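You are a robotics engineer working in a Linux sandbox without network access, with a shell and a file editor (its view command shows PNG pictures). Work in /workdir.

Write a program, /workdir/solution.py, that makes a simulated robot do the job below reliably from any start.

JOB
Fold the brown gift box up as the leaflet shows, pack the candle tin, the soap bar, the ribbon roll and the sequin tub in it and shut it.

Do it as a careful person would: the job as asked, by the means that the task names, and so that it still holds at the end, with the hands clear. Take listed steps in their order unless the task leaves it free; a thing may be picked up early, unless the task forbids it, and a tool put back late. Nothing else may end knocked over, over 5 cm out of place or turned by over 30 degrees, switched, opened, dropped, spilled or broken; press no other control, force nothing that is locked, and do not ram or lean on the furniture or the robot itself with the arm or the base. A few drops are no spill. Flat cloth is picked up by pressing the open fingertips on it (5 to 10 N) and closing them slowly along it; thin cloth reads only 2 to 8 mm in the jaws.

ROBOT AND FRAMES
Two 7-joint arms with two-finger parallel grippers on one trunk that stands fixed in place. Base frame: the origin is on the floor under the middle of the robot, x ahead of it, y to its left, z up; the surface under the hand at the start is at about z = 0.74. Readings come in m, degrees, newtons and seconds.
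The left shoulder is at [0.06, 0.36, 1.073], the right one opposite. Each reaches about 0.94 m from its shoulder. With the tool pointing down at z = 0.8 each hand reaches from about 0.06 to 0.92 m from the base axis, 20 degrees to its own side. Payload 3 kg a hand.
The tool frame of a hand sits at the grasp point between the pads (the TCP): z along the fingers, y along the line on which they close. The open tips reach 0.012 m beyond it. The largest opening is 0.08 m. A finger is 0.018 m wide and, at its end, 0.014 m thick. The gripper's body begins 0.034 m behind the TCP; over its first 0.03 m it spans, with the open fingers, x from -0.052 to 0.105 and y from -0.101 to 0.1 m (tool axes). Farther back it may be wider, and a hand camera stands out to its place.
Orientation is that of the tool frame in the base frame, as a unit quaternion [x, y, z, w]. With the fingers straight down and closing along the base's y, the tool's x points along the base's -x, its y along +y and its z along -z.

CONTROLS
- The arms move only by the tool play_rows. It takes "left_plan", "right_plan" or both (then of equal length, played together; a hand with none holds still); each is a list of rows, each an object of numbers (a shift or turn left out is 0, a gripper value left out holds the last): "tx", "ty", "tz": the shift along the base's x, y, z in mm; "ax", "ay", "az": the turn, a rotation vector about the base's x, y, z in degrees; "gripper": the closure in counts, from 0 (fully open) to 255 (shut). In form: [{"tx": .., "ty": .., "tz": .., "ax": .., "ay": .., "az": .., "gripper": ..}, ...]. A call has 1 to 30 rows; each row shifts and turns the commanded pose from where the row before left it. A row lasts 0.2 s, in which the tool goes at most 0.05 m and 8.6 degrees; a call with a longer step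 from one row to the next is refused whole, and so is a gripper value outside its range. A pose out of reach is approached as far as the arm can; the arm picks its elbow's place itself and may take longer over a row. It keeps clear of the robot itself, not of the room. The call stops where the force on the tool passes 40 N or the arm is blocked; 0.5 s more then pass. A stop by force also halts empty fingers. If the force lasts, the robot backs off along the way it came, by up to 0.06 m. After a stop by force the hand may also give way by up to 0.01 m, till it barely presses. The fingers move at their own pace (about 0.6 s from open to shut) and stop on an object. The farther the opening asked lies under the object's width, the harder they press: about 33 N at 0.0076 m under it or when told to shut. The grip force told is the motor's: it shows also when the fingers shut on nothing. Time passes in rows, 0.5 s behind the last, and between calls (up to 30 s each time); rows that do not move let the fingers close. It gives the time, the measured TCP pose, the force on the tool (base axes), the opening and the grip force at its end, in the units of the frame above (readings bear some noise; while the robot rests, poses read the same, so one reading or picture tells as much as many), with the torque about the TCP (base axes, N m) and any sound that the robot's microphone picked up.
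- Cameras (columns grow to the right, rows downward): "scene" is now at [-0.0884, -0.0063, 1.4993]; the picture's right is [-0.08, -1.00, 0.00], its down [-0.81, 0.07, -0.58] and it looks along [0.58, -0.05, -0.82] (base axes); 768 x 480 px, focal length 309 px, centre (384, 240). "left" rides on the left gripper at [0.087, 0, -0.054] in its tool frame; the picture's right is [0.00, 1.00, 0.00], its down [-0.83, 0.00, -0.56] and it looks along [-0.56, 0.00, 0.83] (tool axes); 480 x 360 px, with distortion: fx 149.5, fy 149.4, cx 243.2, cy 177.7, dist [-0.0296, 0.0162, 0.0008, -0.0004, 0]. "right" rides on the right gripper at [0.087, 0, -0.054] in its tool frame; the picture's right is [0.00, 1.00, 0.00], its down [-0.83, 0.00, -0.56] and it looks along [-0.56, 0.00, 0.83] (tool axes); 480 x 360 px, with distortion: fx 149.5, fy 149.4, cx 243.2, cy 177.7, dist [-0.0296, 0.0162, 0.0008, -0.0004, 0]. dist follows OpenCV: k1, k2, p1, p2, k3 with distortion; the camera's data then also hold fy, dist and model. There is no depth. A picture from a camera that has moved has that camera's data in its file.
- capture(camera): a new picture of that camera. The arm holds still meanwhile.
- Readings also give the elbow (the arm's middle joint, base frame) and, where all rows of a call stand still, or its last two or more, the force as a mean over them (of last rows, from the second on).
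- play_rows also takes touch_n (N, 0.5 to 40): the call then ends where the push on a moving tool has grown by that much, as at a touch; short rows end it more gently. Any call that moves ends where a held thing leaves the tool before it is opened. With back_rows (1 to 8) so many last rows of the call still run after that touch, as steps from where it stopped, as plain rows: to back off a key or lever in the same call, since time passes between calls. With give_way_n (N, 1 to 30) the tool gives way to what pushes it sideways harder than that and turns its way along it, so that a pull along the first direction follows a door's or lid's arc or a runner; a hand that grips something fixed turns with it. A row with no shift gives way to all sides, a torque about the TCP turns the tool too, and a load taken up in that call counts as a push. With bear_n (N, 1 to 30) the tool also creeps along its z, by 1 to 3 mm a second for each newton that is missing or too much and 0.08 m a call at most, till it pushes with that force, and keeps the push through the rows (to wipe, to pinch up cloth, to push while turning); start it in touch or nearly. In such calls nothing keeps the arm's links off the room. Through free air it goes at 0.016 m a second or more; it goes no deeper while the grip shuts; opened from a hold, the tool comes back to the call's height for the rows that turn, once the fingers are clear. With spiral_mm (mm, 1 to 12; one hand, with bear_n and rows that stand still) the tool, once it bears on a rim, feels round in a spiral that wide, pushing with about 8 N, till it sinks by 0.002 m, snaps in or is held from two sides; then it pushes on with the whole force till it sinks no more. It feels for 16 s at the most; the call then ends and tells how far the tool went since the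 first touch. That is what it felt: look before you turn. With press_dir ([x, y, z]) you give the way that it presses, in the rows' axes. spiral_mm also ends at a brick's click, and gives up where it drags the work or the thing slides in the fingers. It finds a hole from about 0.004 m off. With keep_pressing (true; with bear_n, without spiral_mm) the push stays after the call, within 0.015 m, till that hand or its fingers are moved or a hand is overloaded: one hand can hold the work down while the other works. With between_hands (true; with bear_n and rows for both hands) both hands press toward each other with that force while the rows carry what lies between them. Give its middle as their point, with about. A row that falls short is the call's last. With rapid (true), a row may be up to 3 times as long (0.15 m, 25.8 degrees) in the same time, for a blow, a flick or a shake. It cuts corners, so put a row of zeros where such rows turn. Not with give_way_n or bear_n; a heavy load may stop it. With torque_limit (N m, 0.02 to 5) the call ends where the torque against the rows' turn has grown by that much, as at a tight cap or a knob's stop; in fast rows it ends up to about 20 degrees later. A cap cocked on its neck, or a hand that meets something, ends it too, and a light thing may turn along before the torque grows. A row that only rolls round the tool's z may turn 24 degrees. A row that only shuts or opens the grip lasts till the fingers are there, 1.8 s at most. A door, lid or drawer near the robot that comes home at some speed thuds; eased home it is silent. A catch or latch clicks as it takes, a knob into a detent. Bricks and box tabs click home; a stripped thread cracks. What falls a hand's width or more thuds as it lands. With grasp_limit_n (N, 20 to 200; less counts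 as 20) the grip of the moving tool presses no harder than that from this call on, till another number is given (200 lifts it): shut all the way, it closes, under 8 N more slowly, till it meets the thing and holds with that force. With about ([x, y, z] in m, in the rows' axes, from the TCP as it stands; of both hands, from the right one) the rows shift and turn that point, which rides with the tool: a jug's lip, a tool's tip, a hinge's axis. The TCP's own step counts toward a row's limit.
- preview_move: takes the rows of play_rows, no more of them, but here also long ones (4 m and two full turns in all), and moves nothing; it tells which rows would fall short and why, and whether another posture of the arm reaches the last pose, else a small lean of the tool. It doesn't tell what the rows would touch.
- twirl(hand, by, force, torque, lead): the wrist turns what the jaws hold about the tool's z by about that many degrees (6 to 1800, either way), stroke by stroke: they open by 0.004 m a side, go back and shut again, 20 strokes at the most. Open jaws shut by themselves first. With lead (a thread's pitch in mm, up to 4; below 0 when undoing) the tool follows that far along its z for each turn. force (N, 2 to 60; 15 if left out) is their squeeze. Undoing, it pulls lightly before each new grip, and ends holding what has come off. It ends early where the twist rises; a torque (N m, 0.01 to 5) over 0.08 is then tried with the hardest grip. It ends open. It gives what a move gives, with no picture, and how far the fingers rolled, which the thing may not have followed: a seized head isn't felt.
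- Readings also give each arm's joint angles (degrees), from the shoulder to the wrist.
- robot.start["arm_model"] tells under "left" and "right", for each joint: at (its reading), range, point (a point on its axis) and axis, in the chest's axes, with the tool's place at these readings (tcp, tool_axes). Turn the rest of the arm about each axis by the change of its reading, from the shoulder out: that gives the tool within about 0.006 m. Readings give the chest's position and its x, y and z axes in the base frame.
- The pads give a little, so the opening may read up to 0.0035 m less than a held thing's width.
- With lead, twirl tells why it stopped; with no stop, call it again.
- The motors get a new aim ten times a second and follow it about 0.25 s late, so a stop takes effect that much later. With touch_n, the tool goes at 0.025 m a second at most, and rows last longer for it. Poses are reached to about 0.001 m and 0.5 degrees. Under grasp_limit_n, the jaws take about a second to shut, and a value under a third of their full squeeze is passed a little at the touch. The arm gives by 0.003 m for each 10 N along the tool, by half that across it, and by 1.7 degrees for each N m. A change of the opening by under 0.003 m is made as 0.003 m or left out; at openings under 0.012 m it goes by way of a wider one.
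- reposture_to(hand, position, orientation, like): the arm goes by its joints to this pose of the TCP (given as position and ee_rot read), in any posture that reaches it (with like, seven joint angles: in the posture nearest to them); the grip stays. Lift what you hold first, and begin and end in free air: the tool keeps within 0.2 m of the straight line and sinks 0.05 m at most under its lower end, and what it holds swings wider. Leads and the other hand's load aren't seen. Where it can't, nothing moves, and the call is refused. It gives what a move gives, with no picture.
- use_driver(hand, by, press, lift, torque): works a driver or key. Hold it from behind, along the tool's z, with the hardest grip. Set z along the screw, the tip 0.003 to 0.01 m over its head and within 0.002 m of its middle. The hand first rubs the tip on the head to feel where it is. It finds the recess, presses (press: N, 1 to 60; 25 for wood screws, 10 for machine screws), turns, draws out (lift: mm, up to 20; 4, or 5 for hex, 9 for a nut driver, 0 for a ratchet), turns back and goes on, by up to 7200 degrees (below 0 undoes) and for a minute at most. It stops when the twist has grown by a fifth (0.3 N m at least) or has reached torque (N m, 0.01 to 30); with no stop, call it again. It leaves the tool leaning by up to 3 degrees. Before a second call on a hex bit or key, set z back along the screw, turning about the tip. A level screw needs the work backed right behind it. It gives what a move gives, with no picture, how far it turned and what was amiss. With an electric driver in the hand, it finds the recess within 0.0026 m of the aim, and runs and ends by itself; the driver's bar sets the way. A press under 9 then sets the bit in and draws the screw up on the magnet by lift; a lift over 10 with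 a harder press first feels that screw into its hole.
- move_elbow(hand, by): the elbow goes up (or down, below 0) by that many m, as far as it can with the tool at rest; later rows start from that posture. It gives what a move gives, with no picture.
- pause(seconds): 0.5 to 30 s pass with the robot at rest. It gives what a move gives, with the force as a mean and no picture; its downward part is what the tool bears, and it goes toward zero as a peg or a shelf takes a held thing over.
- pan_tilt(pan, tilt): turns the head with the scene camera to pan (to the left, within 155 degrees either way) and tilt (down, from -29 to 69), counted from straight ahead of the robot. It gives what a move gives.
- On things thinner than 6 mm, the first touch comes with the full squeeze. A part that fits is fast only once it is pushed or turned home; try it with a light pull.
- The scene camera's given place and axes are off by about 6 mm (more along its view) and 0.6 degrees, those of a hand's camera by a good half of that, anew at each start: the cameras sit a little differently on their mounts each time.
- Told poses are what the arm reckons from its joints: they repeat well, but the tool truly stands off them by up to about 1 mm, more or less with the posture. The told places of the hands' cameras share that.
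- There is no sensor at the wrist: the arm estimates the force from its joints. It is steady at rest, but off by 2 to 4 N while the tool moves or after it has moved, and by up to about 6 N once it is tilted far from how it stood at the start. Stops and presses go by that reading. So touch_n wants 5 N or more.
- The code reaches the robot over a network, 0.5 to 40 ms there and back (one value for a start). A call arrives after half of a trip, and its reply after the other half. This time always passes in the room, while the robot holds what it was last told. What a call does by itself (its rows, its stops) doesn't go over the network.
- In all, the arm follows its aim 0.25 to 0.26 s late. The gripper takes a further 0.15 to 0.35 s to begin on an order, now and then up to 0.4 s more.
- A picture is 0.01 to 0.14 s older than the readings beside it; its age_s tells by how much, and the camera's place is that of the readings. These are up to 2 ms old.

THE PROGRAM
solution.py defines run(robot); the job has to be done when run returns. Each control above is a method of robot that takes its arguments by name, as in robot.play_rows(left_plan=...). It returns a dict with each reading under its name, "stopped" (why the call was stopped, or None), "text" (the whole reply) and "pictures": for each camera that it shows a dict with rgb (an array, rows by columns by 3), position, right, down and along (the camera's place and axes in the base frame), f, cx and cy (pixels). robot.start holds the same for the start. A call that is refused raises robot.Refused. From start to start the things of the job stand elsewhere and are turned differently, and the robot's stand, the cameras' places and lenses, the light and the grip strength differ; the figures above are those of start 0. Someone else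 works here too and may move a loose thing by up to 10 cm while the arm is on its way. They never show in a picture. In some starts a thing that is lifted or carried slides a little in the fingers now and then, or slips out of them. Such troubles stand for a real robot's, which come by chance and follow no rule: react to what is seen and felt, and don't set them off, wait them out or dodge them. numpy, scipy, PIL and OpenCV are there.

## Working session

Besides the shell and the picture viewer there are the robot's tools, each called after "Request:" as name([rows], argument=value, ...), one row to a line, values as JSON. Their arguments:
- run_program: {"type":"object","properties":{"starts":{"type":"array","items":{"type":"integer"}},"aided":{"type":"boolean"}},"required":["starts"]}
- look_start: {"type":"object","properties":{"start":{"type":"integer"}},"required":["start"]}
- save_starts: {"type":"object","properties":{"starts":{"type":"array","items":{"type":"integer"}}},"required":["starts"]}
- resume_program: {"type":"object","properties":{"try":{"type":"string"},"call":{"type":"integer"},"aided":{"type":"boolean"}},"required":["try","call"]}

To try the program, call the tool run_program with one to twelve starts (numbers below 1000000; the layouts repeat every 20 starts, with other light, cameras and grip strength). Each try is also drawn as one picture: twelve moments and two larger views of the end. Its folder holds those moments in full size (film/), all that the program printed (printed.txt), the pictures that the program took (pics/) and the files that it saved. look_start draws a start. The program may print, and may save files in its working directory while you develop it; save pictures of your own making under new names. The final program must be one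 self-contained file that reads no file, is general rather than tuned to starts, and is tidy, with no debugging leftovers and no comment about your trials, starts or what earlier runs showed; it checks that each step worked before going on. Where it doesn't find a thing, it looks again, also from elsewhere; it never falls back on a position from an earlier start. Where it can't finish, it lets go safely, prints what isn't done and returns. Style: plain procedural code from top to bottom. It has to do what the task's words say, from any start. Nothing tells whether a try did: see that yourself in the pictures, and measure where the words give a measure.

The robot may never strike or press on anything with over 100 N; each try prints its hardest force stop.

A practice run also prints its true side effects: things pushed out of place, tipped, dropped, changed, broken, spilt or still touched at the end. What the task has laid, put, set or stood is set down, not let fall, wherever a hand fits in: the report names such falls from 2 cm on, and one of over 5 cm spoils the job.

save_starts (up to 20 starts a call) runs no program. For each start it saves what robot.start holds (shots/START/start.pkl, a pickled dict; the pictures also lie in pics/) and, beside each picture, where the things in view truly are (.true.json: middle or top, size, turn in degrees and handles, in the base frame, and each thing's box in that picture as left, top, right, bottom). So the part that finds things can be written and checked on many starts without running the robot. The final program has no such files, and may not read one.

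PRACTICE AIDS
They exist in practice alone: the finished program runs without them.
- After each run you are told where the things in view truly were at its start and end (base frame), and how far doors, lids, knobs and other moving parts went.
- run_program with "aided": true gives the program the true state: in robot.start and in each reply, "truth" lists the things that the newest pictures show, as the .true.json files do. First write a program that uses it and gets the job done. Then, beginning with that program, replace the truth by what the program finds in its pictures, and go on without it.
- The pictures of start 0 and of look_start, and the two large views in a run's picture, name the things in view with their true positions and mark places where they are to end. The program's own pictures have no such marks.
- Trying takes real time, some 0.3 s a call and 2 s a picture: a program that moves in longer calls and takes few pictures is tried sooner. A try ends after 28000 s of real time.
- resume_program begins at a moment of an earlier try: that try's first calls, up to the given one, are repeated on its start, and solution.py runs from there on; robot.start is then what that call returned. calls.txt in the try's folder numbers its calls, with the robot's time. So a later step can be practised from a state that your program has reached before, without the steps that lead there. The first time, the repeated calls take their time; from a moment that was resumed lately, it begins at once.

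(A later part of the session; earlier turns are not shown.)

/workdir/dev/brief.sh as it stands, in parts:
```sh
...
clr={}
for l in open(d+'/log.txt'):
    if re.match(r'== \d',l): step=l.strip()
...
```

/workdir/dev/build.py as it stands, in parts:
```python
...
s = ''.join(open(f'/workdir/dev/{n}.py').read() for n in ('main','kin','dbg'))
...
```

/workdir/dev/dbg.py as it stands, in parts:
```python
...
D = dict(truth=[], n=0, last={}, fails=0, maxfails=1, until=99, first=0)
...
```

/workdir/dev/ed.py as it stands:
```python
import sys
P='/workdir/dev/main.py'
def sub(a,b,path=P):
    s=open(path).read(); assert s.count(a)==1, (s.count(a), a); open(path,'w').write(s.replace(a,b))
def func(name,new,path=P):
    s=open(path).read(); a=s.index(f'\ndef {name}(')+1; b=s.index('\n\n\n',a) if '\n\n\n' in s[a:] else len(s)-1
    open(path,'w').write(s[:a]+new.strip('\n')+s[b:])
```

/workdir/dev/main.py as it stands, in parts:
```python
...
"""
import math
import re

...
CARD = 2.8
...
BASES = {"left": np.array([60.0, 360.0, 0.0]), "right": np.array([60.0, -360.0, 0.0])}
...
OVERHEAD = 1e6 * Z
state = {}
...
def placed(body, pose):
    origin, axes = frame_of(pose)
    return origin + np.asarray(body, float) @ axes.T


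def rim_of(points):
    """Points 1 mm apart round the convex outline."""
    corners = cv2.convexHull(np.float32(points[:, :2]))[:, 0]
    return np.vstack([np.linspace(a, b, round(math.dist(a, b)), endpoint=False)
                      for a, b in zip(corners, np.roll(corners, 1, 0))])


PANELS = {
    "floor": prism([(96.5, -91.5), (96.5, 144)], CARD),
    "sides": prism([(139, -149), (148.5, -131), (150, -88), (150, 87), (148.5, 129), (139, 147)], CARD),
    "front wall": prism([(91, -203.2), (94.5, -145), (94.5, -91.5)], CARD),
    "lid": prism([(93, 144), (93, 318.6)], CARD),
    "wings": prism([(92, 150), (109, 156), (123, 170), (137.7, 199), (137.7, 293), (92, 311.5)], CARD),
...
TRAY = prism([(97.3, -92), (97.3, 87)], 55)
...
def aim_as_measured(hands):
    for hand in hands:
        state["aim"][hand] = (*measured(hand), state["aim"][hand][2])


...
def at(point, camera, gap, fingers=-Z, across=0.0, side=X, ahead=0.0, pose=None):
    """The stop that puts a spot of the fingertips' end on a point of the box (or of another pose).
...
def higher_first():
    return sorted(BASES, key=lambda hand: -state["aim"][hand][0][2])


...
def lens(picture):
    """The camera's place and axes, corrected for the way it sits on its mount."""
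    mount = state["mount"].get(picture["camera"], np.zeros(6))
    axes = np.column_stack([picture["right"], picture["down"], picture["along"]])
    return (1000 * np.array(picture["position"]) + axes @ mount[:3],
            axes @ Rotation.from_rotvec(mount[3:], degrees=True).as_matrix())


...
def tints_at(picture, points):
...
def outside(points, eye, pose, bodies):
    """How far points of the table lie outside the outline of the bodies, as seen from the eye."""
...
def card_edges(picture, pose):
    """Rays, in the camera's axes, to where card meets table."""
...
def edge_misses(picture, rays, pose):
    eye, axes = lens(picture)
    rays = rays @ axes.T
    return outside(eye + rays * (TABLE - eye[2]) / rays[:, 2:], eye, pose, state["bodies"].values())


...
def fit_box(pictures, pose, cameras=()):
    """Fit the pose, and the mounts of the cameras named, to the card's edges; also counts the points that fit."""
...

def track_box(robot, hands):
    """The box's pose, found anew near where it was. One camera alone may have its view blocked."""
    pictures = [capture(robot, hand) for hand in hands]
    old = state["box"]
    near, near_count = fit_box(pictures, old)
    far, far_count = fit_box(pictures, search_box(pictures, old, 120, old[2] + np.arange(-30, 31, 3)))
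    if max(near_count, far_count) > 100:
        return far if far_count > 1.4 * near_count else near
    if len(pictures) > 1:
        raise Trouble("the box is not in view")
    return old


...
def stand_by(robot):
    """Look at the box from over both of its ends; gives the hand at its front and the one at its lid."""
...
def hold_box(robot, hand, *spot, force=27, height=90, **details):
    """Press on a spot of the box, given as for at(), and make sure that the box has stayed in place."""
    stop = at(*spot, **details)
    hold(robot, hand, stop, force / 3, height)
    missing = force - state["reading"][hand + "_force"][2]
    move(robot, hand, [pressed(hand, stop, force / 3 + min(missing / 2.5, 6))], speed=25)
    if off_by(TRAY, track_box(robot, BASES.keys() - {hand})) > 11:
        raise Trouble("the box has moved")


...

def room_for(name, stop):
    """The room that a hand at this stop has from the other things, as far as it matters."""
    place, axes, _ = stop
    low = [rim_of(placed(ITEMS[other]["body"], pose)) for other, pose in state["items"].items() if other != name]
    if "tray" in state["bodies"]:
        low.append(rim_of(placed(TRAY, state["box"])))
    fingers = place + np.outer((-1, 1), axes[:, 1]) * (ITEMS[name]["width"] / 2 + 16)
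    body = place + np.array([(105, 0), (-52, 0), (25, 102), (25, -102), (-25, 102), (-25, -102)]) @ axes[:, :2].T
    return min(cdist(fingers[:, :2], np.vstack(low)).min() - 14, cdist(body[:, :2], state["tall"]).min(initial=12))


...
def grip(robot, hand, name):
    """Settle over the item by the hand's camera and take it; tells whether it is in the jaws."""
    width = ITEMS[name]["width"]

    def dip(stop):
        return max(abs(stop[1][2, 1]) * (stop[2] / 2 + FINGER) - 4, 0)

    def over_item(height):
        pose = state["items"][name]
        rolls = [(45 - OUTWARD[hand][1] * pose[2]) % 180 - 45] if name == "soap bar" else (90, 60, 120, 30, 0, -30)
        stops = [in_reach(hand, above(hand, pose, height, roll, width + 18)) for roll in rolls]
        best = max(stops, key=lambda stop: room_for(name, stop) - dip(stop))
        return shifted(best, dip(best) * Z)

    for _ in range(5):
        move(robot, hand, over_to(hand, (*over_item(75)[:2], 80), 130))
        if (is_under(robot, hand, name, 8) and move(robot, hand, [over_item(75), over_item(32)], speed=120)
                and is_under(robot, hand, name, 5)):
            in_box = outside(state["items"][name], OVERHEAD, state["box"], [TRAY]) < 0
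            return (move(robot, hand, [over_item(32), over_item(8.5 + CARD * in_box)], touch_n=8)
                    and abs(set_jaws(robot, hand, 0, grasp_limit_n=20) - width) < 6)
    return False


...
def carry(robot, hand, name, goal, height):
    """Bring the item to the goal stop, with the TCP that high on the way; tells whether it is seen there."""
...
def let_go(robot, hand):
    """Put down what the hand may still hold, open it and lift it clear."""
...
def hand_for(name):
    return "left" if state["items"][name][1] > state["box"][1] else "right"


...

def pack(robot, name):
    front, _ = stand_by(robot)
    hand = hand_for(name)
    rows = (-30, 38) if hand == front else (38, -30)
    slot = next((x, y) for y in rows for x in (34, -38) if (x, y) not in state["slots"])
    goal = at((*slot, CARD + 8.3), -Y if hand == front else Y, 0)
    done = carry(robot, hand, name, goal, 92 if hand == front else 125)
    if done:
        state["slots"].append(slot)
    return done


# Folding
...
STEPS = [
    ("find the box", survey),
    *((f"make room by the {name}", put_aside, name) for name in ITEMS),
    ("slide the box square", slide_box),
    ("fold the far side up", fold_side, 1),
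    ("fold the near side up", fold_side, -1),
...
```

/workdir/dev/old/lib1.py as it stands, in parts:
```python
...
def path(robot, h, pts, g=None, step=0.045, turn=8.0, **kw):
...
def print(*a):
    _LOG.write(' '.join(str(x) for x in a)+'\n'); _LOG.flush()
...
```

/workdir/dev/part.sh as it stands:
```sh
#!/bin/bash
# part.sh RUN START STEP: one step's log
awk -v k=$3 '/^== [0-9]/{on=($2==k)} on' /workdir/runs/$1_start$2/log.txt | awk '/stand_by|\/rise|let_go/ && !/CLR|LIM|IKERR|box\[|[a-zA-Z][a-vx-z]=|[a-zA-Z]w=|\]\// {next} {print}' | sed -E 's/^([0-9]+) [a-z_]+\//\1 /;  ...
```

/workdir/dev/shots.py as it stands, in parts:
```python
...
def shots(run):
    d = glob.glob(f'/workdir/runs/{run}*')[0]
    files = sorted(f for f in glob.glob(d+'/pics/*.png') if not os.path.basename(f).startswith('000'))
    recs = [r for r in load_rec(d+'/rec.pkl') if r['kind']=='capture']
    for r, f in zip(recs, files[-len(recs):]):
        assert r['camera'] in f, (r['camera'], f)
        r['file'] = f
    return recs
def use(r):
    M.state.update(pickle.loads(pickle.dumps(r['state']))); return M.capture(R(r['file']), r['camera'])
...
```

```bash
cd /workdir && dev/part.sh 077 6 18 | head -22; dev/part.sh 077 5 6 | grep -E "crease|lift_edge|FAILED|pinch|set_jaws" | head -22; cat > /tmp/v.py <<'E'
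from shots import *
from main import *
R_=shots('077_start1')
r=[r for r in R_ if 'track_box' in r['where']]
i=[k for k,x in enumerate(r) if list(x['state']['bodies'])==['tray']]
ims=[]
for x in r[-9:-7]+r[-3:-2]:
    p=use(x); print(x['n'],x['camera']); im=p['rgb'].copy()
    rays=card_edges(p,state['box']); m=edge_misses(p,rays,state['box']); eye,ax=lens(p)
    yy,xx=np.mgrid[:360,:480]; uv=tints_at(dict(p,tint=np.float32(np.dstack([xx,yy]))),(eye+rays@ax.T)[None])[0]
    for (u,v),e in zip(uv,m): cv2.circle(im,(int(u),int(v)),1,(0,255,0) if abs(e)<3 else (255,0,0),-1)
    ims.append(im)
Image.fromarray(np.hstack(ims)).save('/tmp/e.png')
E
dev/py /tmp/v.py
```

```text
== 18 pack sequin tub
468 stand_by r [-2.4 -239.7 141.9] F[-0.6 0.6 1.0] w=79.6 LIM 5 r4
469 stand_by l [21.1 369.4 162.5] F[-0.1 0.5 0.0] w=79.6 LIM 5 l4
470 stand_by l [19.3 300.3 162.7] F[0.1 -0.3 -0.4] w=79.6 r [-0.6 -169.0 142.1] F[-1.4 -0.1 0.0] w=79.6 LIM 5 l4
  track2 moved 0.5 pose [351.6 -6.8 1.9] err [0.3 0.7 -0.3] flap=78
475 grip l [122.3 513.8 86.9] F[-0.1 0.2 0.3] w=79.6 LIM 5 l4
  spot sequin tub True [457.5 510.2 90.4] err [0.5 -1.8]
477 grip l [122.0 512.9 44.2] F[-0.3 0.5 0.7] w=61.6
  spot sequin tub True [457.7 510.1 91.7] err [0.7 -1.9]
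479 grip l [122.1 512.4 20.0] F[0.3 0.3 1.2] w=61.6
480 set_jaws l [122.2 512.5 20.1] F[0.5 0.3 1.1] w=42.6
481 carry l [48.2 293.7 125.0] F[-1.1 0.4 -0.4] w=38.7 sequ[75.5 402.6 14.0]/178 LIM 6 l4
  !! ['stopped in row 13 (left hand): the held thing left the tool; the commanded pose is now the measured one']
482 let_go l [48.4 293.6 19.7] F[0.3 0.2 0.7] w=0.0 sequ[74.4 400.6 12.0]/180 LIM 7 l4
484 rise l [48.6 293.6 130.5] F[0.9 1.1 -0.4] w=9.9 LIM 7 l4
== FAILED
487 set_jaws l [48.3 293.6 130.5] F[0.5 0.8 0.0] w=49.9 LIM 7 l4
488 rise l [48.3 293.6 130.5] F[0.5 0.9 0.0] w=49.9 LIM 7 l4
== 18 pack sequin tub
489 stand_by r [-2.4 -239.6 142.6] F[0.1 1.6 0.2] w=79.6 LIM 5 r4
490 stand_by l [21.8 370.0 161.6] F[0.6 0.6 -0.2] w=80.1 LIM 5 l4
491 stand_by l [19.3 300.3 161.7] F[0.5 0.2 0.2] w=80.1 r [-0.4 -170.0 142.1] F[-0.2 -2.1 0.0] w=79.6 LIM 5 l4
75 lift_edge r [171.3 -69.7 19.2] F[-0.9 0.9 1.8] w=0.0
76 lift_edge r [172.0 -70.0 12.9] F[-1.3 0.1 3.5] w=0.0
77 lift_edge r [161.9 -70.1 13.1] F[3.2 -0.4 1.8] w=0.0
78 lift_edge r [159.4 -71.7 13.1] F[6.5 -2.5 0.8] w=0.0 box[-1.6 -0.2 -0.5]
79 lift_edge r [157.6 -72.7 13.8] F[9.1 -4.4 0.9] w=0.0 (hold F[-3.2 0.5 25.7])
80 lift_edge r [151.5 -73.4 35.2] F[10.7 -3.4 2.2] w=0.0 Rs=25
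81 lift_edge r [163.1 -69.4 15.9] F[-0.5 2.2 1.6] w=0.0 Rs=7
82 lift_edge r [162.8 -69.6 13.0] F[0.5 0.5 3.2] w=0.0
83 lift_edge r [161.1 -69.7 13.1] F[3.1 -0.4 2.7] w=0.0
84 lift_edge r [156.6 -69.7 13.0] F[3.0 0.7 1.4] w=0.0
85 lift_edge r [154.5 -69.9 14.5] F[9.6 1.9 2.3] w=0.0 Rs=9
86 lift_edge r [153.5 -70.7 15.2] F[12.1 0.9 3.1] w=0.0 box[-3.8 -0.8 -1.3]
87 lift_edge r [126.1 -70.1 57.2] F[2.6 -0.5 -0.6] w=0.0 Rs=67
88 crease r [67.6 -70.2 33.4] F[-1.4 -1.1 16.7] w=0.0 Rbe=-40 Rfe=-41 Rs=150 CLR 11 8.18 8.25
89 crease r [66.8 -70.4 31.8] F[-2.0 -1.1 14.1] w=0.0 Rbe=-52 Rfe=-52 Rs=153 CLR 11 8.18 8.25
90 crease r [120.7 -70.9 78.7] F[-0.4 0.0 1.1] w=0.0 Rbe=-23 Rfe=-23 Rs=88 CLR 20 8.18 8.25
91 pinch r [97.0 -69.1 49.3] F[0.0 0.5 0.1] w=55.6
92 set_jaws r [95.0 -68.7 49.8] F[-6.2 2.2 3.3] w=3.2 Rs=86
93 set_jaws r [95.5 -69.0 49.9] F[-2.0 1.2 1.2] w=39.5
== FAILED
117 pinch r [96.0 -70.0 49.5] F[0.1 -0.8 -1.0] w=55.6 CLR 24 8.18 8.25
118 set_jaws r [95.7 -70.1 49.1] F[0.0 0.7 1.7] w=2.8 Rs=90 CLR 24 8.18 8.25
489 left
499 left
521 left
```

View /tmp/e.png

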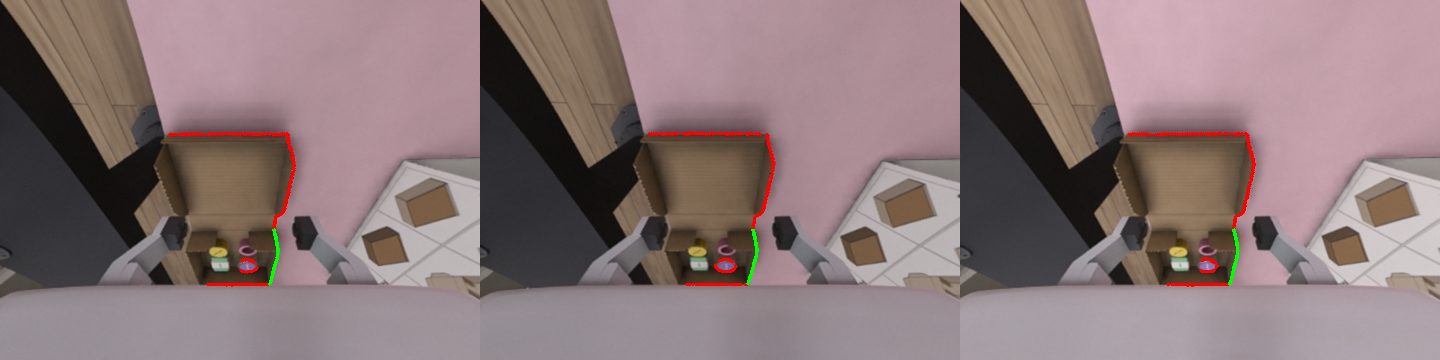

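```bash
cd /workdir && grep -B1 -H "left the tool" runs/*/log.txt | grep -v "^--" | sed -E 's/runs\///; s/\/log.txt//; s/ \|.*//; s/: the held.*//; s/ t=[0-9]+//' | cut -c1-170; echo; grep -H -E " (cand|soap|ribb|sequ)\[" runs/07[4-9]*/log.txt runs/06[5-9]*/log.txt | grep -E "/grip " | sed -E 's/runs\///; s/\/log.txt//; s/ \|.*//; s/ t=[0-9]+//' | cut -c1-170; grep -c "set_down" runs/0[67]*/log.txt | awk -F: '{s+=$2} END{print s/4, "carries"}'
```

```text
026_start8-2.5
026_start8:  !! ['stopped in row 3 (right hand)
063_start8-418 pack/carry l [147.4 520.9 124.3] F[-2.4 2.0 -0.5] w=20.2 sequ[126.2 556.6 12.0]/0
063_start8:  !! ['heard: thud', 'stopped in row 8 (left hand)
065_start8-378 pack/carry r [34.8 -421.8 91.2] F[1.2 -1.4 -2.2] w=31.4 soap[35.0 -416.2 12.0]/0
065_start8:  !! ['stopped in row 4 (right hand)
068_start10-233 roll_front_wall/seat_tabs l [31.5 -89.0 30.3] F[0.4 0.1 0.7] w=11.6 (hold F[0.2 1.8 2.0]) fw=90 in=108 top=70
068_start10:  !! ['stopped in row 10 (left hand)
069_start0-232 roll_front_wall/seat_tabs r [31.4 -88.2 28.8] F[-0.1 -1.8 0.9] w=11.5 (hold F[-0.5 0.2 9.0]) in=104 top=75 CLR 24 8.25 8.10
069_start0:  !! ['stopped in row 11 (right hand)
071_start13-248 roll_front_wall/seat_tabs r [32.4 -88.4 28.4] F[0.7 0.7 0.6] w=11.7 (hold F[-0.6 -0.3 3.4]) fw=90 in=109 top=69 CLR 24 8.25 8.10
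071_start13:  !! ['stopped in row 11 (right hand)
072_start4-259 roll_front_wall/seat_tabs r [30.8 -88.7 28.7] F[-0.7 -0.3 -2.2] w=12.1 (hold F[-0.2 -0.5 2.1]) CLR 23 8.25 8.10
072_start4:  !! ['stopped in row 11 (right hand)
072_start7-360 roll_front_wall/seat_tabs r [33.1 -88.1 28.5] F[1.5 0.6 -0.3] w=11.9 (hold F[0.9 0.6 0.5]) in=108
072_start7:  !! ['stopped in row 11 (right hand)
076_start14-231 roll_front_wall/seat_tabs r [30.4 -88.8 29.5] F[1.1 -0.5 -1.6] w=9.2 (hold F[0.7 2.7 3.4]) fw=90 in=108 top=72 CLR 25 8.25 8.10
076_start14:  !! ['stopped in row 10 (right hand)
076_start17-237 roll_front_wall/seat_tabs r [30.0 -89.3 28.8] F[0.0 -1.7 1.3] w=12.2 (hold F[2.4 -1.5 1.7]) fw=90 in=107 top=70
076_start17:  !! ['stopped in row 10 (right hand)
077_start6-481 pack/carry l [48.2 293.7 125.0] F[-1.1 0.4 -0.4] w=38.7 sequ[75.5 402.6 14.0]/178 LIM 6 l4
077_start6:  !! ['stopped in row 13 (left hand)

076_start17:25 carry/grip l [-97.7 394.9 87.7] F[1.8 -0.0 0.2] w=79.9 ribb[-99.2 411.2 10.0]/0 LIM 5 l4
076_start17:27 carry/grip l [-97.2 397.7 45.0] F[1.7 0.4 0.3] w=61.9 ribb[-115.9 491.5 10.0]/0 LIM 5 l4
076_start2:27 carry/grip r [211.2 479.7 44.2] F[-0.1 1.1 1.6] w=62.9 soap[265.0 507.2 12.0]/0
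076_start2:29 carry/grip r [265.4 508.4 87.6] F[-0.8 -1.0 -0.7] w=79.9 soap[267.4 509.2 12.0]/0
076_start6:24 carry/grip r [84.0 -356.3 87.3] F[-0.9 -0.3 -0.5] w=80.1 soap[91.1 -415.6 12.0]/0
076_start6:26 carry/grip r [89.5 -406.6 87.0] F[-0.4 -0.3 0.5] w=80.1 soap[92.0 -433.0 12.0]/0
077_start5:14 carry/grip r [-5.2 -326.9 44.2] F[1.1 -0.2 0.4] w=61.9 soap[37.1 -282.4 12.0]/0
069_start0:422 carry/grip l [94.9 521.8 44.4] F[0.4 -0.7 2.0] w=61.9 ribb[142.1 482.2 10.0]/0
069_start7:27 carry/grip l [-162.1 360.8 44.9] F[0.5 1.3 1.0] w=62.1 sequ[-219.1 385.7 12.0]/0
115.5 carries
```

```bash
cd /workdir && for r in 077_start1 077_start5 077_start6 075_start7 076_start14; do echo $r; awk '/^== [0-9]/{k=$2} (k==6||k==7||k==11||k==12) && /\/crease / && /(s|w)=1[45][0-9]|(s|w)=16[0-9]/{print k, $0}' runs/$r/log.txt | sed -E 's/ [0-9]+ [a-z_]+\/crease t=[0-9]+//; s/ w=0.0//; s/ CLR.*\|//' | cut -c1-150; done; dev/part.sh 077 6 14 | tail -3;  dev/part.sh 077 6 15 | head -5
```

```text
077_start1
6 r [64.7 -69.7 29.7] F[-0.5 0.1 11.9] Rbe=-66 Rfe=-66 Rs=157 r[-7 38 33 126 -16 27 -54]
7 r [-69.1 -70.8 29.0] F[-1.2 -0.8 10.3] Lbe=-68 Lfe=-68 Ls=158 r[49 27 -22 146 -76 -14 17]
11 r [-74.0 205.0 27.0] F[1.1 -0.2 6.4] Lw=158 | r[58 40 2 115 -16 12 -17]
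12 l [70.2 283.1 27.1] F[-4.0 1.7 1.9] Rw=160 l[-24 29 29 137 16 26 -100]
077_start5
6 r [67.6 -70.2 33.4] F[-1.4 -1.1 16.7] Rbe=-40 Rfe=-41 Rs=150 r[5 47 17 96 -1 43 -73]
6 r [66.8 -70.4 31.8] F[-2.0 -1.1 14.1] Rbe=-52 Rfe=-52 Rs=153 r[5 47 17 97 -1 43 -73]
6 r [71.5 -71.3 28.8] F[1.8 -0.3 7.8] Rbe=-66 Rfe=-66 Rs=157 r[4 48 17 96 -2 43 -72]
7 r [-70.4 -70.4 28.8] F[-6.0 2.4 9.1] Lbe=-68 Lfe=-68 Ls=158 r[11 31 13 137 -12 1 -59]
11 r [-75.3 205.8 27.1] F[0.1 1.0 5.0] Lw=157 | r[36 48 12 101 -23 20 -27]
12 l [69.1 283.1 26.4] F[-1.8 0.0 2.2] Rw=159 l[-16 45 24 107 6 39 -90]
077_start6
6 r [65.3 -69.8 29.3] F[-1.7 1.7 11.7] Rbe=-68 Rfe=-68 Rs=158 r[21 25 15 140 20 19 -74]
7 r [-67.8 -71.3 28.2] F[-4.1 -1.3 11.3] Lbe=-69 Lfe=-69 Ls=158 r[53 21 -2 165 0 -18 -40]
11 r [-75.3 205.1 26.9] F[1.5 2.7 6.4] Lw=156 | r[63 37 4 120 -30 12 3]
12 l [69.5 282.6 25.2] F[-0.1 -2.3 3.2] Rw=162 l[1 18 8 151 50 25 -127]
075_start7
6 r [66.6 -70.1 33.8] F[1.3 1.3 14.6] Rbe=-34 Rfe=-34 Rs=148 r[8 50 11 88 5 48 -77]
6 r [65.6 -69.9 32.8] F[0.4 1.0 12.9] Rbe=-44 Rfe=-44 Rs=151 r[8 51 11 88 5 48 -77]
6 r [71.3 -71.6 28.9] F[3.6 0.2 8.1] Rbe=-66 Rfe=-66 Rs=157 r[8 51 10 88 5 47 -77]
7 r [-70.1 -70.6 28.0] F[-5.0 -1.2 8.3] Lbe=-69 Lfe=-69 Ls=158 r[13 33 10 132 0 4 -68]
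11 r [-74.5 205.1 26.2] F[-0.5 0.8 3.7] Lw=158 | r[33 51 11 95 -9 23 -57]
12 l [69.4 282.9 27.7] F[2.3 -0.2 4.1] Rw=158 l[-9 46 17 100 15 38 -84]
076_start14
6 r [64.7 -70.1 30.7] F[-0.3 0.8 11.9] Rbe=-55 Rfe=-55 Rs=154 r[3 47 19 98 -2 42 -72]
6 r [64.1 -70.1 29.4] F[-0.5 0.9 10.1] Rbe=-64 Rfe=-64 Rs=156 r[3 47 19 99 -2 42 -72]
7 r [-69.9 -70.9 28.7] F[-2.0 0.2 6.2] Lbe=-68 Lfe=-68 Ls=158 r[11 30 12 138 -16 1 -54]
11 r [-75.6 206.0 25.1] F[-3.9 0.7 2.4] Lw=160 | r[35 47 12 102 -24 20 -26]
12 l [69.3 282.4 26.9] F[0.1 1.3 4.4] Rw=158 l[-15 45 24 105 6 40 -89]
405 open_lid l [0.3 112.6 103.8] F[0.8 -0.0 -0.1] w=0.0 SWING 38 l
406 open_lid l [-0.2 192.4 36.1] F[0.3 -0.0 -0.2] w=0.0 bw=1 lid=-0
407 open_lid l [-0.0 174.0 67.9] F[0.6 1.0 -0.3] w=0.0
== 15 pack candle tin
410 stand_by l [20.2 300.3 162.5] F[0.6 -0.2 -0.5] w=80.1 r [0.3 -170.5 142.8] F[-2.4 0.0 0.7] w=79.6 LIM 6 r4
  track2 moved 6.7 pose [351.6 -7.0 2.0] err [0.3 0.6 -0.1] flap=78
415 grip r [84.8 -386.8 87.2] F[-1.5 -1.2 1.4] w=79.6 LIM 8 r4
  spot candle tin True [451.4 -387.4 89.0] err [0.4 1.6]
```

```bash
cd /workdir && dev/py - <<'E'
from ed import *
sub("BASES.keys() - {hand})) > 11:","BASES.keys() - {hand})) > 25:")
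sub('''        low.append(rim_of(placed(TRAY, state["box"])))''','''        low += [rim_of(placed(body, state["box"])) for body in (TRAY, PANELS["lid"])]''')
E
cat dev/build.py; cat > /tmp/e.py <<'E'
_wp, _att2 = work_pose, attempt
def work_pose():
    return _wp() + ((30, 25, 7) if D.get('k') in (6, 8, 10, 12) else (0, 0, 0))
def attempt(robot, step, *details):
    D['k'] = [i for i, s in enumerate(STEPS) if (s[1].__name__, s[2:]) == (step.__name__, details)][0]
    return _att2(robot, step, *details)
E
python3 dev/build.py maxfails=3 exp=/tmp/e.py
```

```text
"""build.py [until=K] [maxfails=N] [resume=TRY:STEP] [exp=FILE]"""
import sys, pickle, base64, zlib; sys.path.insert(0,'/workdir/dev')
from kin import load_rec
s = ''.join(open(f'/workdir/dev/{n}.py').read() for n in ('main','kin','dbg'))
for a in sys.argv[1:]:
    k, v = a.split('=')
    if k == 'resume':
        t, step = v.split(':'); r = [r for r in load_rec(f'/workdir/runs/{t}/rec.pkl') if r['kind']=='step' and r['k']==int(step)][0]
        s += f"D.update(first={step}, n={r['n']}, saved={base64.b64encode(zlib.compress(pickle.dumps(r['state'])))!r})\n"; print('resume', t, 'call', r['n'])
    elif k == 'exp': s += open(v).read() + "\nSTEPS[:] = [(s[0], globals()[s[1].__name__], *s[2:]) for s in STEPS]\n"
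    else: s += f"D[{k!r}] = {v}\n"
open('/workdir/solution.py','w').write(s)
```

Request:
run_program(starts=[28,32], aided=true)

```text
start 28: the program ran to its end; ended at 1137 s after 605 calls; force stops 0; side effects: none; picture: runs/078_start28/film.png
truly, at the start (base frame, m): brown gift box middle [0.542, -0.087, 0.741], turned -1.0 degrees; candle tin middle [0.615, -0.406, 0.753], turned -20.0 degrees; brown gift box inside top [0.542, -0.085, 0.743], turned -1.0 degrees; soap bar middle [0.544, -0.508, 0.752], turned -123.0 degrees; ribbon roll middle [0.587, 0.371, 0.75], turned 12.0 degrees; sequin tub middle [0.688, 0.339, 0.752], turned -95.0 degrees; brown gift box inner wall middle [0.539, -0.265, 0.741], turned to -0.0 degrees (shut 90.0, open 0.0); brown gift box wall top middle [0.54, -0.235, 0.741], turned to -0.0 degrees (shut 90.0, open 0.0); brown gift box front wall middle [0.54, -0.205, 0.741], turned to -0.0 degrees (shut 90.0, open 0.0); brown gift box right lid wing middle [0.659, 0.146, 0.741], turned to 0.0 degrees (shut 90.0, open 0.0); brown gift box left front ear middle [0.417, -0.203, 0.741], turned to -0.0 degrees (shut 90.0, open 0.0); brown gift box right front ear middle [0.663, -0.207, 0.741], turned to -0.0 degrees (shut 90.0, open 0.0); brown gift box lid flap middle [0.548, 0.253, 0.741], turned to 0.0 degrees (shut 90.0, open 0.0); brown gift box lid middle [0.546, 0.144, 0.741], turned to 0.0 degrees (shut 90.0, open 0.0); brown gift box right back ear middle [0.667, 0.028, 0.741], turned to 0.0 degrees (shut 90.0, open 0.0); brown gift box back wall middle [0.544, 0.031, 0.741], turned to -0.0 degrees (shut 90.0, open 0.0)
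truly, at the end (base frame, m): brown gift box wall top middle [0.495, -0.123, 0.795], turned to 89.5 degrees (shut 90.0, open 0.0); brown gift box front wall middle [0.495, -0.126, 0.768], turned to 89.5 degrees (shut 90.0, open 0.0); brown gift box inner wall middle [0.495, -0.119, 0.768], turned to 89.7 degrees (shut 90.0, open 0.0); brown gift box lid flap middle [0.495, -0.114, 0.769], turned to 86.4 degrees (shut 90.0, open 0.0); brown gift box lid middle [0.495, -0.027, 0.793], turned to 93.4 degrees (shut 90.0, open 0.0); brown gift box right side middle [0.591, -0.034, 0.768], turned to 90.8 degrees (shut 90.0, open 0.0); brown gift box left lid wing middle [0.403, -0.03, 0.772], turned to 89.2 degrees (shut 90.0, open 0.0); brown gift box left side middle [0.399, -0.034, 0.768], turned to 90.1 degrees (shut 90.0, open 0.0); brown gift box back wall middle [0.495, 0.059, 0.768], turned to 87.7 degrees (shut 90.0, open 0.0)
truly, parts that move: brown gift box inner wall turns from 90 (shut) to 0 (open) degrees: -0 at the start, -0 to 109.5 on the way, 89.7 at the end; brown gift box wall top turns from 90 (shut) to 0 (open) degrees: -0 at the start, -0 to 97.4 on the way, 89.5 at the end; brown gift box front wall turns from 90 (shut) to 0 (open) degrees: -0 at the start, -0 to 90 on the way, 89.5 at the end; brown gift box right lid wing turns from 90 (shut) to 0 (open) degrees: 0 at the start, 0 to 159.7 on the way, 89.9 at the end; brown gift box left front ear turns from 90 (shut) to 0 (open) degrees: -0 at the start, -69.5 to 158.5 on the way, 89.6 at the end; brown gift box right front ear turns from 90 (shut) to 0 (open) degrees: -0 at the start, -68 to 157.5 on the way, 89.6 at the end; brown gift box lid flap turns from 90 (shut) to 0 (open) degrees: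 0 at the start, 0 to 135 on the way, 86.4 at the end; brown gift box lid turns from 90 (shut) to 0 (open) degrees: 0 at the start, -0.9 to 93.4 on the way, 93.4 at the end
The box is folded, packed and shut.

start 32: the program ran to its end; ended at 1202 s after 642 calls; force stops 1, the hardest at 40 N; side effects: none; picture: runs/078_start32/film.png
truly, at the start (base frame, m): brown gift box middle [0.476, -0.074, 0.741], turned -4.0 degrees; candle tin middle [0.444, -0.346, 0.753], turned -82.0 degrees; brown gift box inside top [0.476, -0.072, 0.743], turned -4.0 degrees; soap bar middle [0.678, -0.381, 0.752], turned -56.0 degrees; ribbon roll middle [0.645, 0.292, 0.75], turned -101.0 degrees; sequin tub middle [0.54, 0.366, 0.752], turned -84.0 degrees; brown gift box right lid wing middle [0.605, 0.153, 0.741], turned to 0.0 degrees (shut 90.0, open 0.0); brown gift box lid middle [0.492, 0.157, 0.741], turned to 0.0 degrees (shut 90.0, open 0.0); brown gift box lid flap middle [0.499, 0.265, 0.741], turned to 0.0 degrees (shut 90.0, open 0.0); brown gift box right back ear middle [0.607, 0.035, 0.741], turned to 0.0 degrees (shut 90.0, open 0.0); brown gift box back wall middle [0.484, 0.044, 0.741], turned to -0.0 degrees (shut 90.0, open 0.0); brown gift box right front ear middle [0.591, -0.199, 0.741], turned to -0.0 degrees (shut 90.0, open 0.0); brown gift box left lid wing middle [0.38, 0.168, 0.741], turned to 0.0 degrees (shut 90.0, open 0.0); brown gift box inner wall middle [0.464, -0.251, 0.741], turned to -0.0 degrees (shut 90.0, open 0.0); brown gift box wall top middle [0.466, -0.221, 0.741], turned to -0.0 degrees (shut 90.0, open 0.0); brown gift box front wall middle [0.468, -0.192, 0.741], turned to -0.0 degrees (shut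 90.0, open 0.0)
truly, at the end (base frame, m): brown gift box wall top middle [0.448, -0.109, 0.795], turned to 88.7 degrees (shut 90.0, open 0.0); brown gift box front wall middle [0.448, -0.112, 0.768], turned to 89.5 degrees (shut 90.0, open 0.0); brown gift box inner wall middle [0.448, -0.105, 0.769], turned to 90.6 degrees (shut 90.0, open 0.0); brown gift box lid flap middle [0.448, -0.1, 0.771], turned to 87.1 degrees (shut 90.0, open 0.0); brown gift box lid middle [0.449, -0.013, 0.794], turned to 92.7 degrees (shut 90.0, open 0.0); brown gift box left lid wing middle [0.356, -0.016, 0.773], turned to 89.5 degrees (shut 90.0, open 0.0); brown gift box right side middle [0.545, -0.02, 0.768], turned to 90.0 degrees (shut 90.0, open 0.0); brown gift box left side middle [0.352, -0.02, 0.768], turned to 90.0 degrees (shut 90.0, open 0.0); brown gift box back wall middle [0.449, 0.073, 0.768], turned to 87.6 degrees (shut 90.0, open 0.0); gift box leaflet middle [0.841, 0.039, 0.873], turned -98.0 degrees
truly, parts that move: brown gift box right lid wing turns from 90 (shut) to 0 (open) degrees: 0 at the start, 0 to 160.2 on the way, 90.5 at the end; brown gift box lid turns from 90 (shut) to 0 (open) degrees: 0 at the start, -0.9 to 92.7 on the way, 92.7 at the end; brown gift box lid flap turns from 90 (shut) to 0 (open) degrees: 0 at the start, 0 to 135 on the way, 87.1 at the end; brown gift box right back ear turns from 90 (shut) to 0 (open) degrees: 0 at the start, -64.2 to 158.9 on the way, 89.7 at the end; brown gift box back wall turns from 90 (shut) to 0 (open) degrees: -0 at the start, -0.2 to 90.5 on the way, 87.6 at the end; brown gift box right front ear turns from 90 (shut) to 0 (open) degrees: -0 at the start, -64.3 to 155.3 on the way, 89.6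 at the end; brown gift box left lid wing turns from 90 (shut) to 0 (open) degrees: 0 at the start, 0 to 158.4 on the way, 89.5 at the end; brown gift box inner wall turns from 90 (shut) to 0 (open) degrees: -0 at the start, -0 to 109.4 on the way, 90.6 at the end
The box is folded, packed and shut.
```

```bash
cd /workdir && dev/brief.sh | cut -c1-200
```

```text
## 078_start28
== 6 fold_side 1
   track2 moved 45.6 pose [523.4 -2.4 5.3] err [-0.5 0.7 0.2]
== 7 fold_side -1
   track2 moved 36.6 pose [501.5 -22.7 0.9] err [-0.3 0.3 0.3] Rfe=-34
== 8 fold_front_ears
   track2 moved 40.5 pose [523.8 -3.1 5.8] err [-0.3 0.6 0.1] Lfe=-37 Ls=87 Rfe=-34
== 9 roll_front_wall
   track2 moved 38.6 pose [502.7 -23.3 1.3] err [-0.5 -0.2 0.1]
== 10 fold_back_ears
   track2 moved 39.5 pose [522.8 -2.4 5.7] err [-0.2 0.4 0.2]
== 11 fold_near_wing
   track2 moved 38.3 pose [502.1 -22.7 1.1] err [-0.3 0.5 0.3]
== 12 fold_far_wing
   track2 moved 39.3 pose [523.1 -3.1 5.7] err [0.0 0.7 0.2]
== 13 fold_flap
   track2 moved 40.1 pose [503.4 -23.2 1.5] err [0.1 -0.2 0.3]
== end {top: 89.5, fw: 89.5, in: 89.7, flap: 86.4, Rfe: 89.6, Lfe: 89.6, lid: 93.4, Rw: 89.9, Rs: 90.8, Lw: 89.2, Ls: 90.1, bw: 87.7} shares 1.00 0.00 0.00 CLR {}
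## 078_start32
== 6 fold_side 1
   track2 moved 48.0 pose [475.2 10.8 5.1] err [-1.0 0.3 -0.0]
== 7 fold_side -1
   track2 moved 40.5 pose [455.1 -11.2 1.2] err [-0.7 -1.0 -0.0] Rfe=-32 Rs=88
== 8 fold_front_ears
   track2 moved 42.0 pose [474.4 9.3 5.5] err [-0.5 -0.4 -0.2] Lfe=-37 Rfe=-32
== 9 roll_front_wall
   track2 moved 36.8 pose [455.5 -10.2 1.3] err [-0.7 -0.1 0.1] Rfe=87
   303 press t=568 r [31.8 -88.4 29.5] F[-0.4 0.5 0.4] w=13.3 (hold F[-0.2 -1.3 2.8]) | r[25 27 5 136 -7 18 36]
   !! ['stopped in row 2 (left hand): the force on the tool passed its limit at 40 N (the readings are from after the stop); the commanded pose is now
== 10 fold_back_ears
   track2 moved 40.8 pose [472.4 9.0 5.2] err [-0.5 -0.3 -0.0]
== 11 fold_near_wing
   track2 moved 34.8 pose [454.2 -10.5 1.1] err [-0.2 -0.3 0.2]
== 12 fold_far_wing
   track2 moved 35.9 pose [473.4 8.9 5.3] err [-0.5 -0.2 -0.0]
== 13 fold_flap
   track2 moved 37.4 pose [454.9 -10.2 1.5] err [-0.4 -0.6 0.4]
== 19 shut_lid
   track2 moved 0.8 pose [449.2 -16.2 0.0] err [-0.6 -2.2 -0.6] flap=79
== end {top: 88.7, fw: 89.5, in: 90.6, flap: 87.1, Rfe: 89.6, Lfe: 89.6, lid: 92.7, Rw: 90.5, Lw: 89.5, Rs: 90.0, Ls: 90.0, bw: 87.6} shares 1.00 0.00 0.00 CLR {'12': (0, '5.7', '6.4')}
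```

```bash
cd /workdir && dev/part.sh 075 7 8 | head -12; grep -l "box\[-\?[0-9][0-9]\." runs/*/log.txt | wc -l; grep -H -E "box\[(-?[0-9]{2}\.|[^ ]* -?[0-9]{2}\.)" runs/0[5-7]*/log.txt | grep -v slide_box | sed -E 's/runs\///; s/\/log.txt//; s/ \|.*//' | cut -c1-170 | tail
```

```text
== 8 fold_front_ears
  track2 moved 0.3 pose [635.0 -62.0 -0.9] err [0.2 -0.9 0.2] Lfe=-38 Rfe=-36
194 hold l [-0.2 145.5 21.9] F[0.8 -0.4 -0.2] w=79.6
195 hold l [-0.2 145.2 15.2] F[-0.0 0.5 15.9] w=79.6
196 hold_box l [-0.2 145.2 15.2] F[1.3 -0.1 24.3] w=79.6
  track1 moved 0.5 pose [635.1 -61.5 -0.9] err [0.4 -0.2 0.1] Lbe=-38 Rbe=-36 Rfe=-36
198 turn_ear r [116.1 -118.3 43.9] F[-0.6 -0.1 -1.9] w=55.8
199 set_jaws r [116.4 -119.6 44.0] F[2.0 -3.1 -0.2] w=2.7 Rfe=-25 Rs=83
200 turn_ear r [67.9 -80.4 48.4] F[-1.4 0.8 -4.6] w=2.9 Rfe=100
201 turn_ear r [72.2 -104.6 48.1] F[-2.5 1.1 -1.7] w=2.9 Rfe=60
202 set_jaws r [72.7 -104.8 47.6] F[1.0 -0.6 0.5] w=29.9 Rfe=55
203 push_ear r [105.9 -132.7 47.6] F[0.9 0.8 -1.3] w=0.0
25
062_start8:252 crease/lift_edge t=450 r [-125.1 200.7 41.4] F[-4.3 0.1 0.2] w=0.0 (hold F[4.3 -0.9 18.4]) Lw=56 flap=2 box[10.7 0.3 1.5]
063_start8:335 raise_back_wall t=621 l [-4.0 109.1 203.2] F[-2.1 1.7 1.0] w=0.0 (hold F[0.7 1.8 -2.8]) bw=14 box[0.8 -44.4 0.5]
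064_start8:340 let_go/rise t=627 r [-2.6 -97.6 123.7] F[0.5 0.6 -2.9] w=79.7 bw=22 lid=1 box[-0.2 -16.6 -0.0]
065_start8:335 raise_back_wall t=620 l [-4.1 133.5 204.3] F[-2.7 2.1 1.8] w=0.0 (hold F[0.6 0.5 -1.3]) lid=7 box[-2.4 -53.0 1.9] tilt=11
065_start8:336 raise_back_wall t=624 l [-0.7 66.6 190.3] F[-1.2 1.5 2.5] w=0.0 bw=78 lid=10 box[-8.9 -59.1 4.5] tilt=2
065_start8:338 raise_back_wall t=630 l [-1.5 309.3 49.4] F[-1.4 1.6 1.6] w=0.0 bw=26 lid=-1 box[-0.7 -59.5 -0.5]
066_start8:328 raise_back_wall t=621 l [0.8 214.4 181.9] F[-1.4 1.6 0.8] w=0.0 (hold F[1.1 -0.0 -1.0]) bw=13 lid=-2 box[1.9 -58.0 -0.2] tilt=2
069_start7:310 crease/lift_edge t=530 r [-129.5 200.3 40.7] F[-6.9 -4.4 -3.1] w=0.0 (hold F[11.3 1.1 15.1]) Lw=41 bw=-3 flap=4 lid=-5 box[23.1 3.6 3.4] tilt=4
069_start7:315 pinch/set_jaws t=545 r [-89.5 202.3 42.7] F[2.8 -0.9 -0.4] w=2.6 (hold F[1.8 0.9 18.4]) Lw=88 box[10.4 0.6 1.8]
075_start7:218 fold_front_ears/pinch t=373 r [-11.4 -55.3 75.3] F[2.4 -0.1 -2.2] w=55.9 (hold F[2.7 -1.1 0.5]) Ls=91 bw=0 box[63.8 13.2 14.2]
```

```bash
cd /workdir && grep -E -A8 "^215 " runs/075_start7/log.txt | cut -c1-210; grep -E "fold_front_ears/pinch" runs/077_start5/log.txt runs/076_start14/log.txt | cut -d: -f2| cut -c1-170
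```

```text
215 pinch/set_jaws t=368 r [-93.2 -53.3 59.4] F[-1.3 -4.3 22.1] w=0.0 Ls=89 | r[18 27 8 128 -9 25 -56]
216 pinch/set_jaws t=371 r [-90.8 -52.4 60.2] F[4.6 3.3 -4.1] w=39.3 Ls=66 | r[18 27 8 128 -9 24 -56]
217 pinch/rise t=372 r [-94.2 -49.5 77.1] F[7.2 14.4 -10.1] w=38.9 Ls=64 bw=8 box[-1.6 -0.5 -0.0] tilt=8 | r[18 24 9 129 -8 26 -56]
218 fold_front_ears/pinch t=373 r [-11.4 -55.3 75.3] F[2.4 -0.1 -2.2] w=55.9 (hold F[2.7 -1.1 0.5]) Ls=91 bw=0 box[63.8 13.2 14.2] | r[15 33 9 112 -8 37 -61]
  !! ['stopped in row 5 (left hand): the force on the tool passed its limit at 41 N (the readings are from after the stop); the commanded pose is now the measured one']
== TROUBLE a hand met something
219 let_go/set_jaws t=374 r [-13.0 -55.4 76.6] F[2.1 -0.1 0.6] w=80.1 | r[15 33 9 112 -8 36 -61]
220 let_go/rise t=375 r [-13.4 -55.1 130.6] F[-0.3 -0.3 -0.8] w=80.1 | r[14 27 10 113 -7 42 -62]
221 let_go/set_jaws t=376 l [2.1 147.0 15.3] F[0.3 -1.8 0.8] w=79.6 | l[34 44 -8 104 11 32 19]
193 fold_front_ears/pinch t=345 r [-95.3 -54.8 50.0] F[1.4 1.0 1.2] w=56.0 | r[12 26 16 134 -19 21 -46]
197 fold_front_ears/pinch t=352 r [96.9 -55.2 49.8] F[-1.3 1.6 0.7] w=55.6 | r[9 47 15 94 -17 41 -58]
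201 fold_front_ears/pinch t=361 r [62.5 -89.7 50.0] F[-0.2 0.0 -0.2] w=55.6 | r[22 39 -1 106 0 34 20]
205 fold_front_ears/pinch t=368 r [-61.8 -89.6 49.4] F[-1.6 0.5 0.8] w=55.6 | r[26 26 0 132 0 22 26]
178 fold_front_ears/pinch t=338 r [-97.6 -55.5 49.5] F[0.7 -0.7 -0.2] w=55.4 | r[10 26 18 135 -21 22 -44]
182 fold_front_ears/pinch t=348 r [94.8 -55.8 48.8] F[1.9 -0.9 -0.2] w=55.4 | r[7 46 17 96 -19 41 -57]
186 fold_front_ears/pinch t=358 r [62.1 -90.6 49.8] F[1.3 -1.1 -0.7] w=55.4 | r[19 38 1 108 -1 34 21]
190 fold_front_ears/pinch t=367 r [-62.8 -90.2 49.7] F[-0.7 -0.3 -2.1] w=55.4 | r[23 26 2 133 -2 22 27]
```

```bash
cd /workdir && grep -E -A9 "^206 " runs/075_start7/log.txt | sed 's/ |.*//' | cut -c1-170; for r in runs/07[678]*; do echo $r $(awk '/^== [0-9]/{k=$2} k==8 && /push_ear/' $r/log.txt | grep -oE " (Ls|Rs|Lfe|Rfe)=[0-9]+" | tr -d '\n'); done
```

```text
206 fold_front_ears/turn_ear t=339 r [-116.7 -117.9 42.6] F[0.3 -0.8 0.6] w=55.4
207 turn_ear/set_jaws t=341 r [-116.0 -120.0 42.5] F[1.7 -3.4 -1.5] w=2.7 Lfe=-25 Ls=83
208 fold_front_ears/turn_ear t=348 r [-68.2 -80.6 48.0] F[1.9 -0.2 -2.3] w=2.9 Lfe=100 Ls=81 box[-0.4 1.5 -0.0]
209 fold_front_ears/turn_ear t=351 r [-72.4 -104.8 48.0] F[0.8 -0.9 -0.7] w=2.9 Lfe=60
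210 turn_ear/set_jaws t=352 r [-72.8 -105.0 47.1] F[0.0 -0.3 -0.8] w=29.9 Lfe=55
211 fold_front_ears/push_ear t=355 r [-105.5 -132.4 46.9] F[0.6 2.3 0.3] w=0.0
212 fold_front_ears/push_ear t=361 r [-67.5 -55.2 47.2] F[1.6 -0.9 -1.5] w=0.0 Lfe=157 Ls=86
213 fold_front_ears/push_ear t=364 r [-65.5 -116.1 89.1] F[1.9 -1.7 -1.6] w=0.0 Lfe=89 Ls=84
214 fold_front_ears/pinch t=365 r [-97.2 -53.3 50.5] F[-4.0 -0.8 5.1] w=56.6 Ls=46
215 pinch/set_jaws t=368 r [-93.2 -53.3 59.4] F[-1.3 -4.3 22.1] w=0.0 Ls=89
runs/076_start14 Rfe=156 Rs=84 Rfe=88 Rs=82 Lfe=158 Ls=84 Lfe=89 Ls=82
runs/076_start17 Rfe=157 Rs=85 Rfe=88 Rs=83 Lfe=156 Ls=86 Lfe=88 Ls=84
runs/076_start2 Lfe=158 Ls=85 Lfe=89 Ls=83 Rfe=155 Rs=85 Rfe=88 Rs=83
runs/076_start3 Rfe=157 Rfe=88 Lfe=156 Ls=85 Lfe=88 Ls=84
runs/076_start6
runs/077_start1 Rfe=158 Rfe=89 Lfe=157 Ls=85 Lfe=89 Ls=83
runs/077_start5 Rfe=157 Rs=86 Rfe=88 Rs=84 Lfe=155 Ls=84 Lfe=88 Ls=83
runs/077_start6 Rfe=157 Rfe=89 Lfe=157 Lfe=88
runs/077_start9 Lfe=158 Ls=85 Lfe=89 Ls=83 Rfe=156 Rs=86 Rfe=88 Rs=84
runs/078_start28 Rfe=158 Rfe=89 Lfe=158 Lfe=90
runs/078_start32 Rfe=155 Rfe=88 Rs=82 Lfe=157 Ls=83 Lfe=89
```

```bash
cd /workdir && dev/py - <<'E'
from ed import *
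func('pack','''
def pack(robot, name):
    front, _ = stand_by(robot)
    hand = hand_for(name)
    rows = (-30, 38) if hand == front else (38, -30)
    slot = next((x, y) for y in rows for x in (34, -38) if (x, y) not in state["slots"])
    goal = at((*slot, CARD + 8.3), -Y if hand == front else Y, 0)
    done = carry(robot, hand, name, goal, 92 if hand == front else 125) and stand_by(robot) and in_box(name)
    if done:
        state["slots"].append(slot)
    return done
''')
sub('''            in_box = outside(state["items"][name], OVERHEAD, state["box"], [TRAY]) < 0
''','')
sub("CARD * in_box)]","CARD * in_box(name))]")
sub('''def room_for(name, stop):''','''def in_box(name):
    return outside(state["items"][name], OVERHEAD, state["box"], [TRAY]) < 0


def room_for(name, stop):''')
func('attempt','''
def attempt(robot, step, *details):
    """Do a step, up to five times, till its check passes; gives None, or else why it failed."""
    for tries in range(5):
        state.update(tries=tries, jolts=0)
        try:
            if step(robot, *details):
                return None
            reason = "its check failed"
        except (Trouble, robot.Refused) as trouble:
            reason = str(trouble)
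        for hand in higher_first():
            aim_as_measured(BASES)
            with contextlib.suppress(Trouble, robot.Refused):
                let_go(robot, hand)
    return reason
''')
sub("import math\n","import contextlib\nimport math\n")
E
cat > /tmp/v.py <<'E'
from shots import *
from main import *
for d in sorted(glob.glob('/workdir/runs/07[5-9]*'))+glob.glob('/workdir/runs/06[489]*'):
    R_=shots(os.path.basename(d)); st=[r for r in R_ if 'box' in r['state'] and r['state']['mount']][0]['state']
    P=[use(dict(r,state=st)) for r in R_[:8]]; state['mount']={}
    pose,c1=fit_box(P[1:2],st['box']); pose,c2=fit_box(P[1:3]+P[4:],pose,list(BASES)); print(d[-7:],c1,c2,end='; ')
E
dev/py /tmp/v.py; python3 dev/build.py maxfails=5
```

```text
_start4 959 5362; _start7 792 4976; start14 1025 4651; start17 1000 4966; _start2 780 4463; _start3 1144 5337; _start6 1156 5276; _start1 544 4800; _start5 780 3687; _start6 1166 5251; _start9 761 5227; start28 877 4584; start32 470 4171; _start7 820 4982; _start8 320 1838; start13 648 5229; _start0 894 5305; start10 631 5478; 
```

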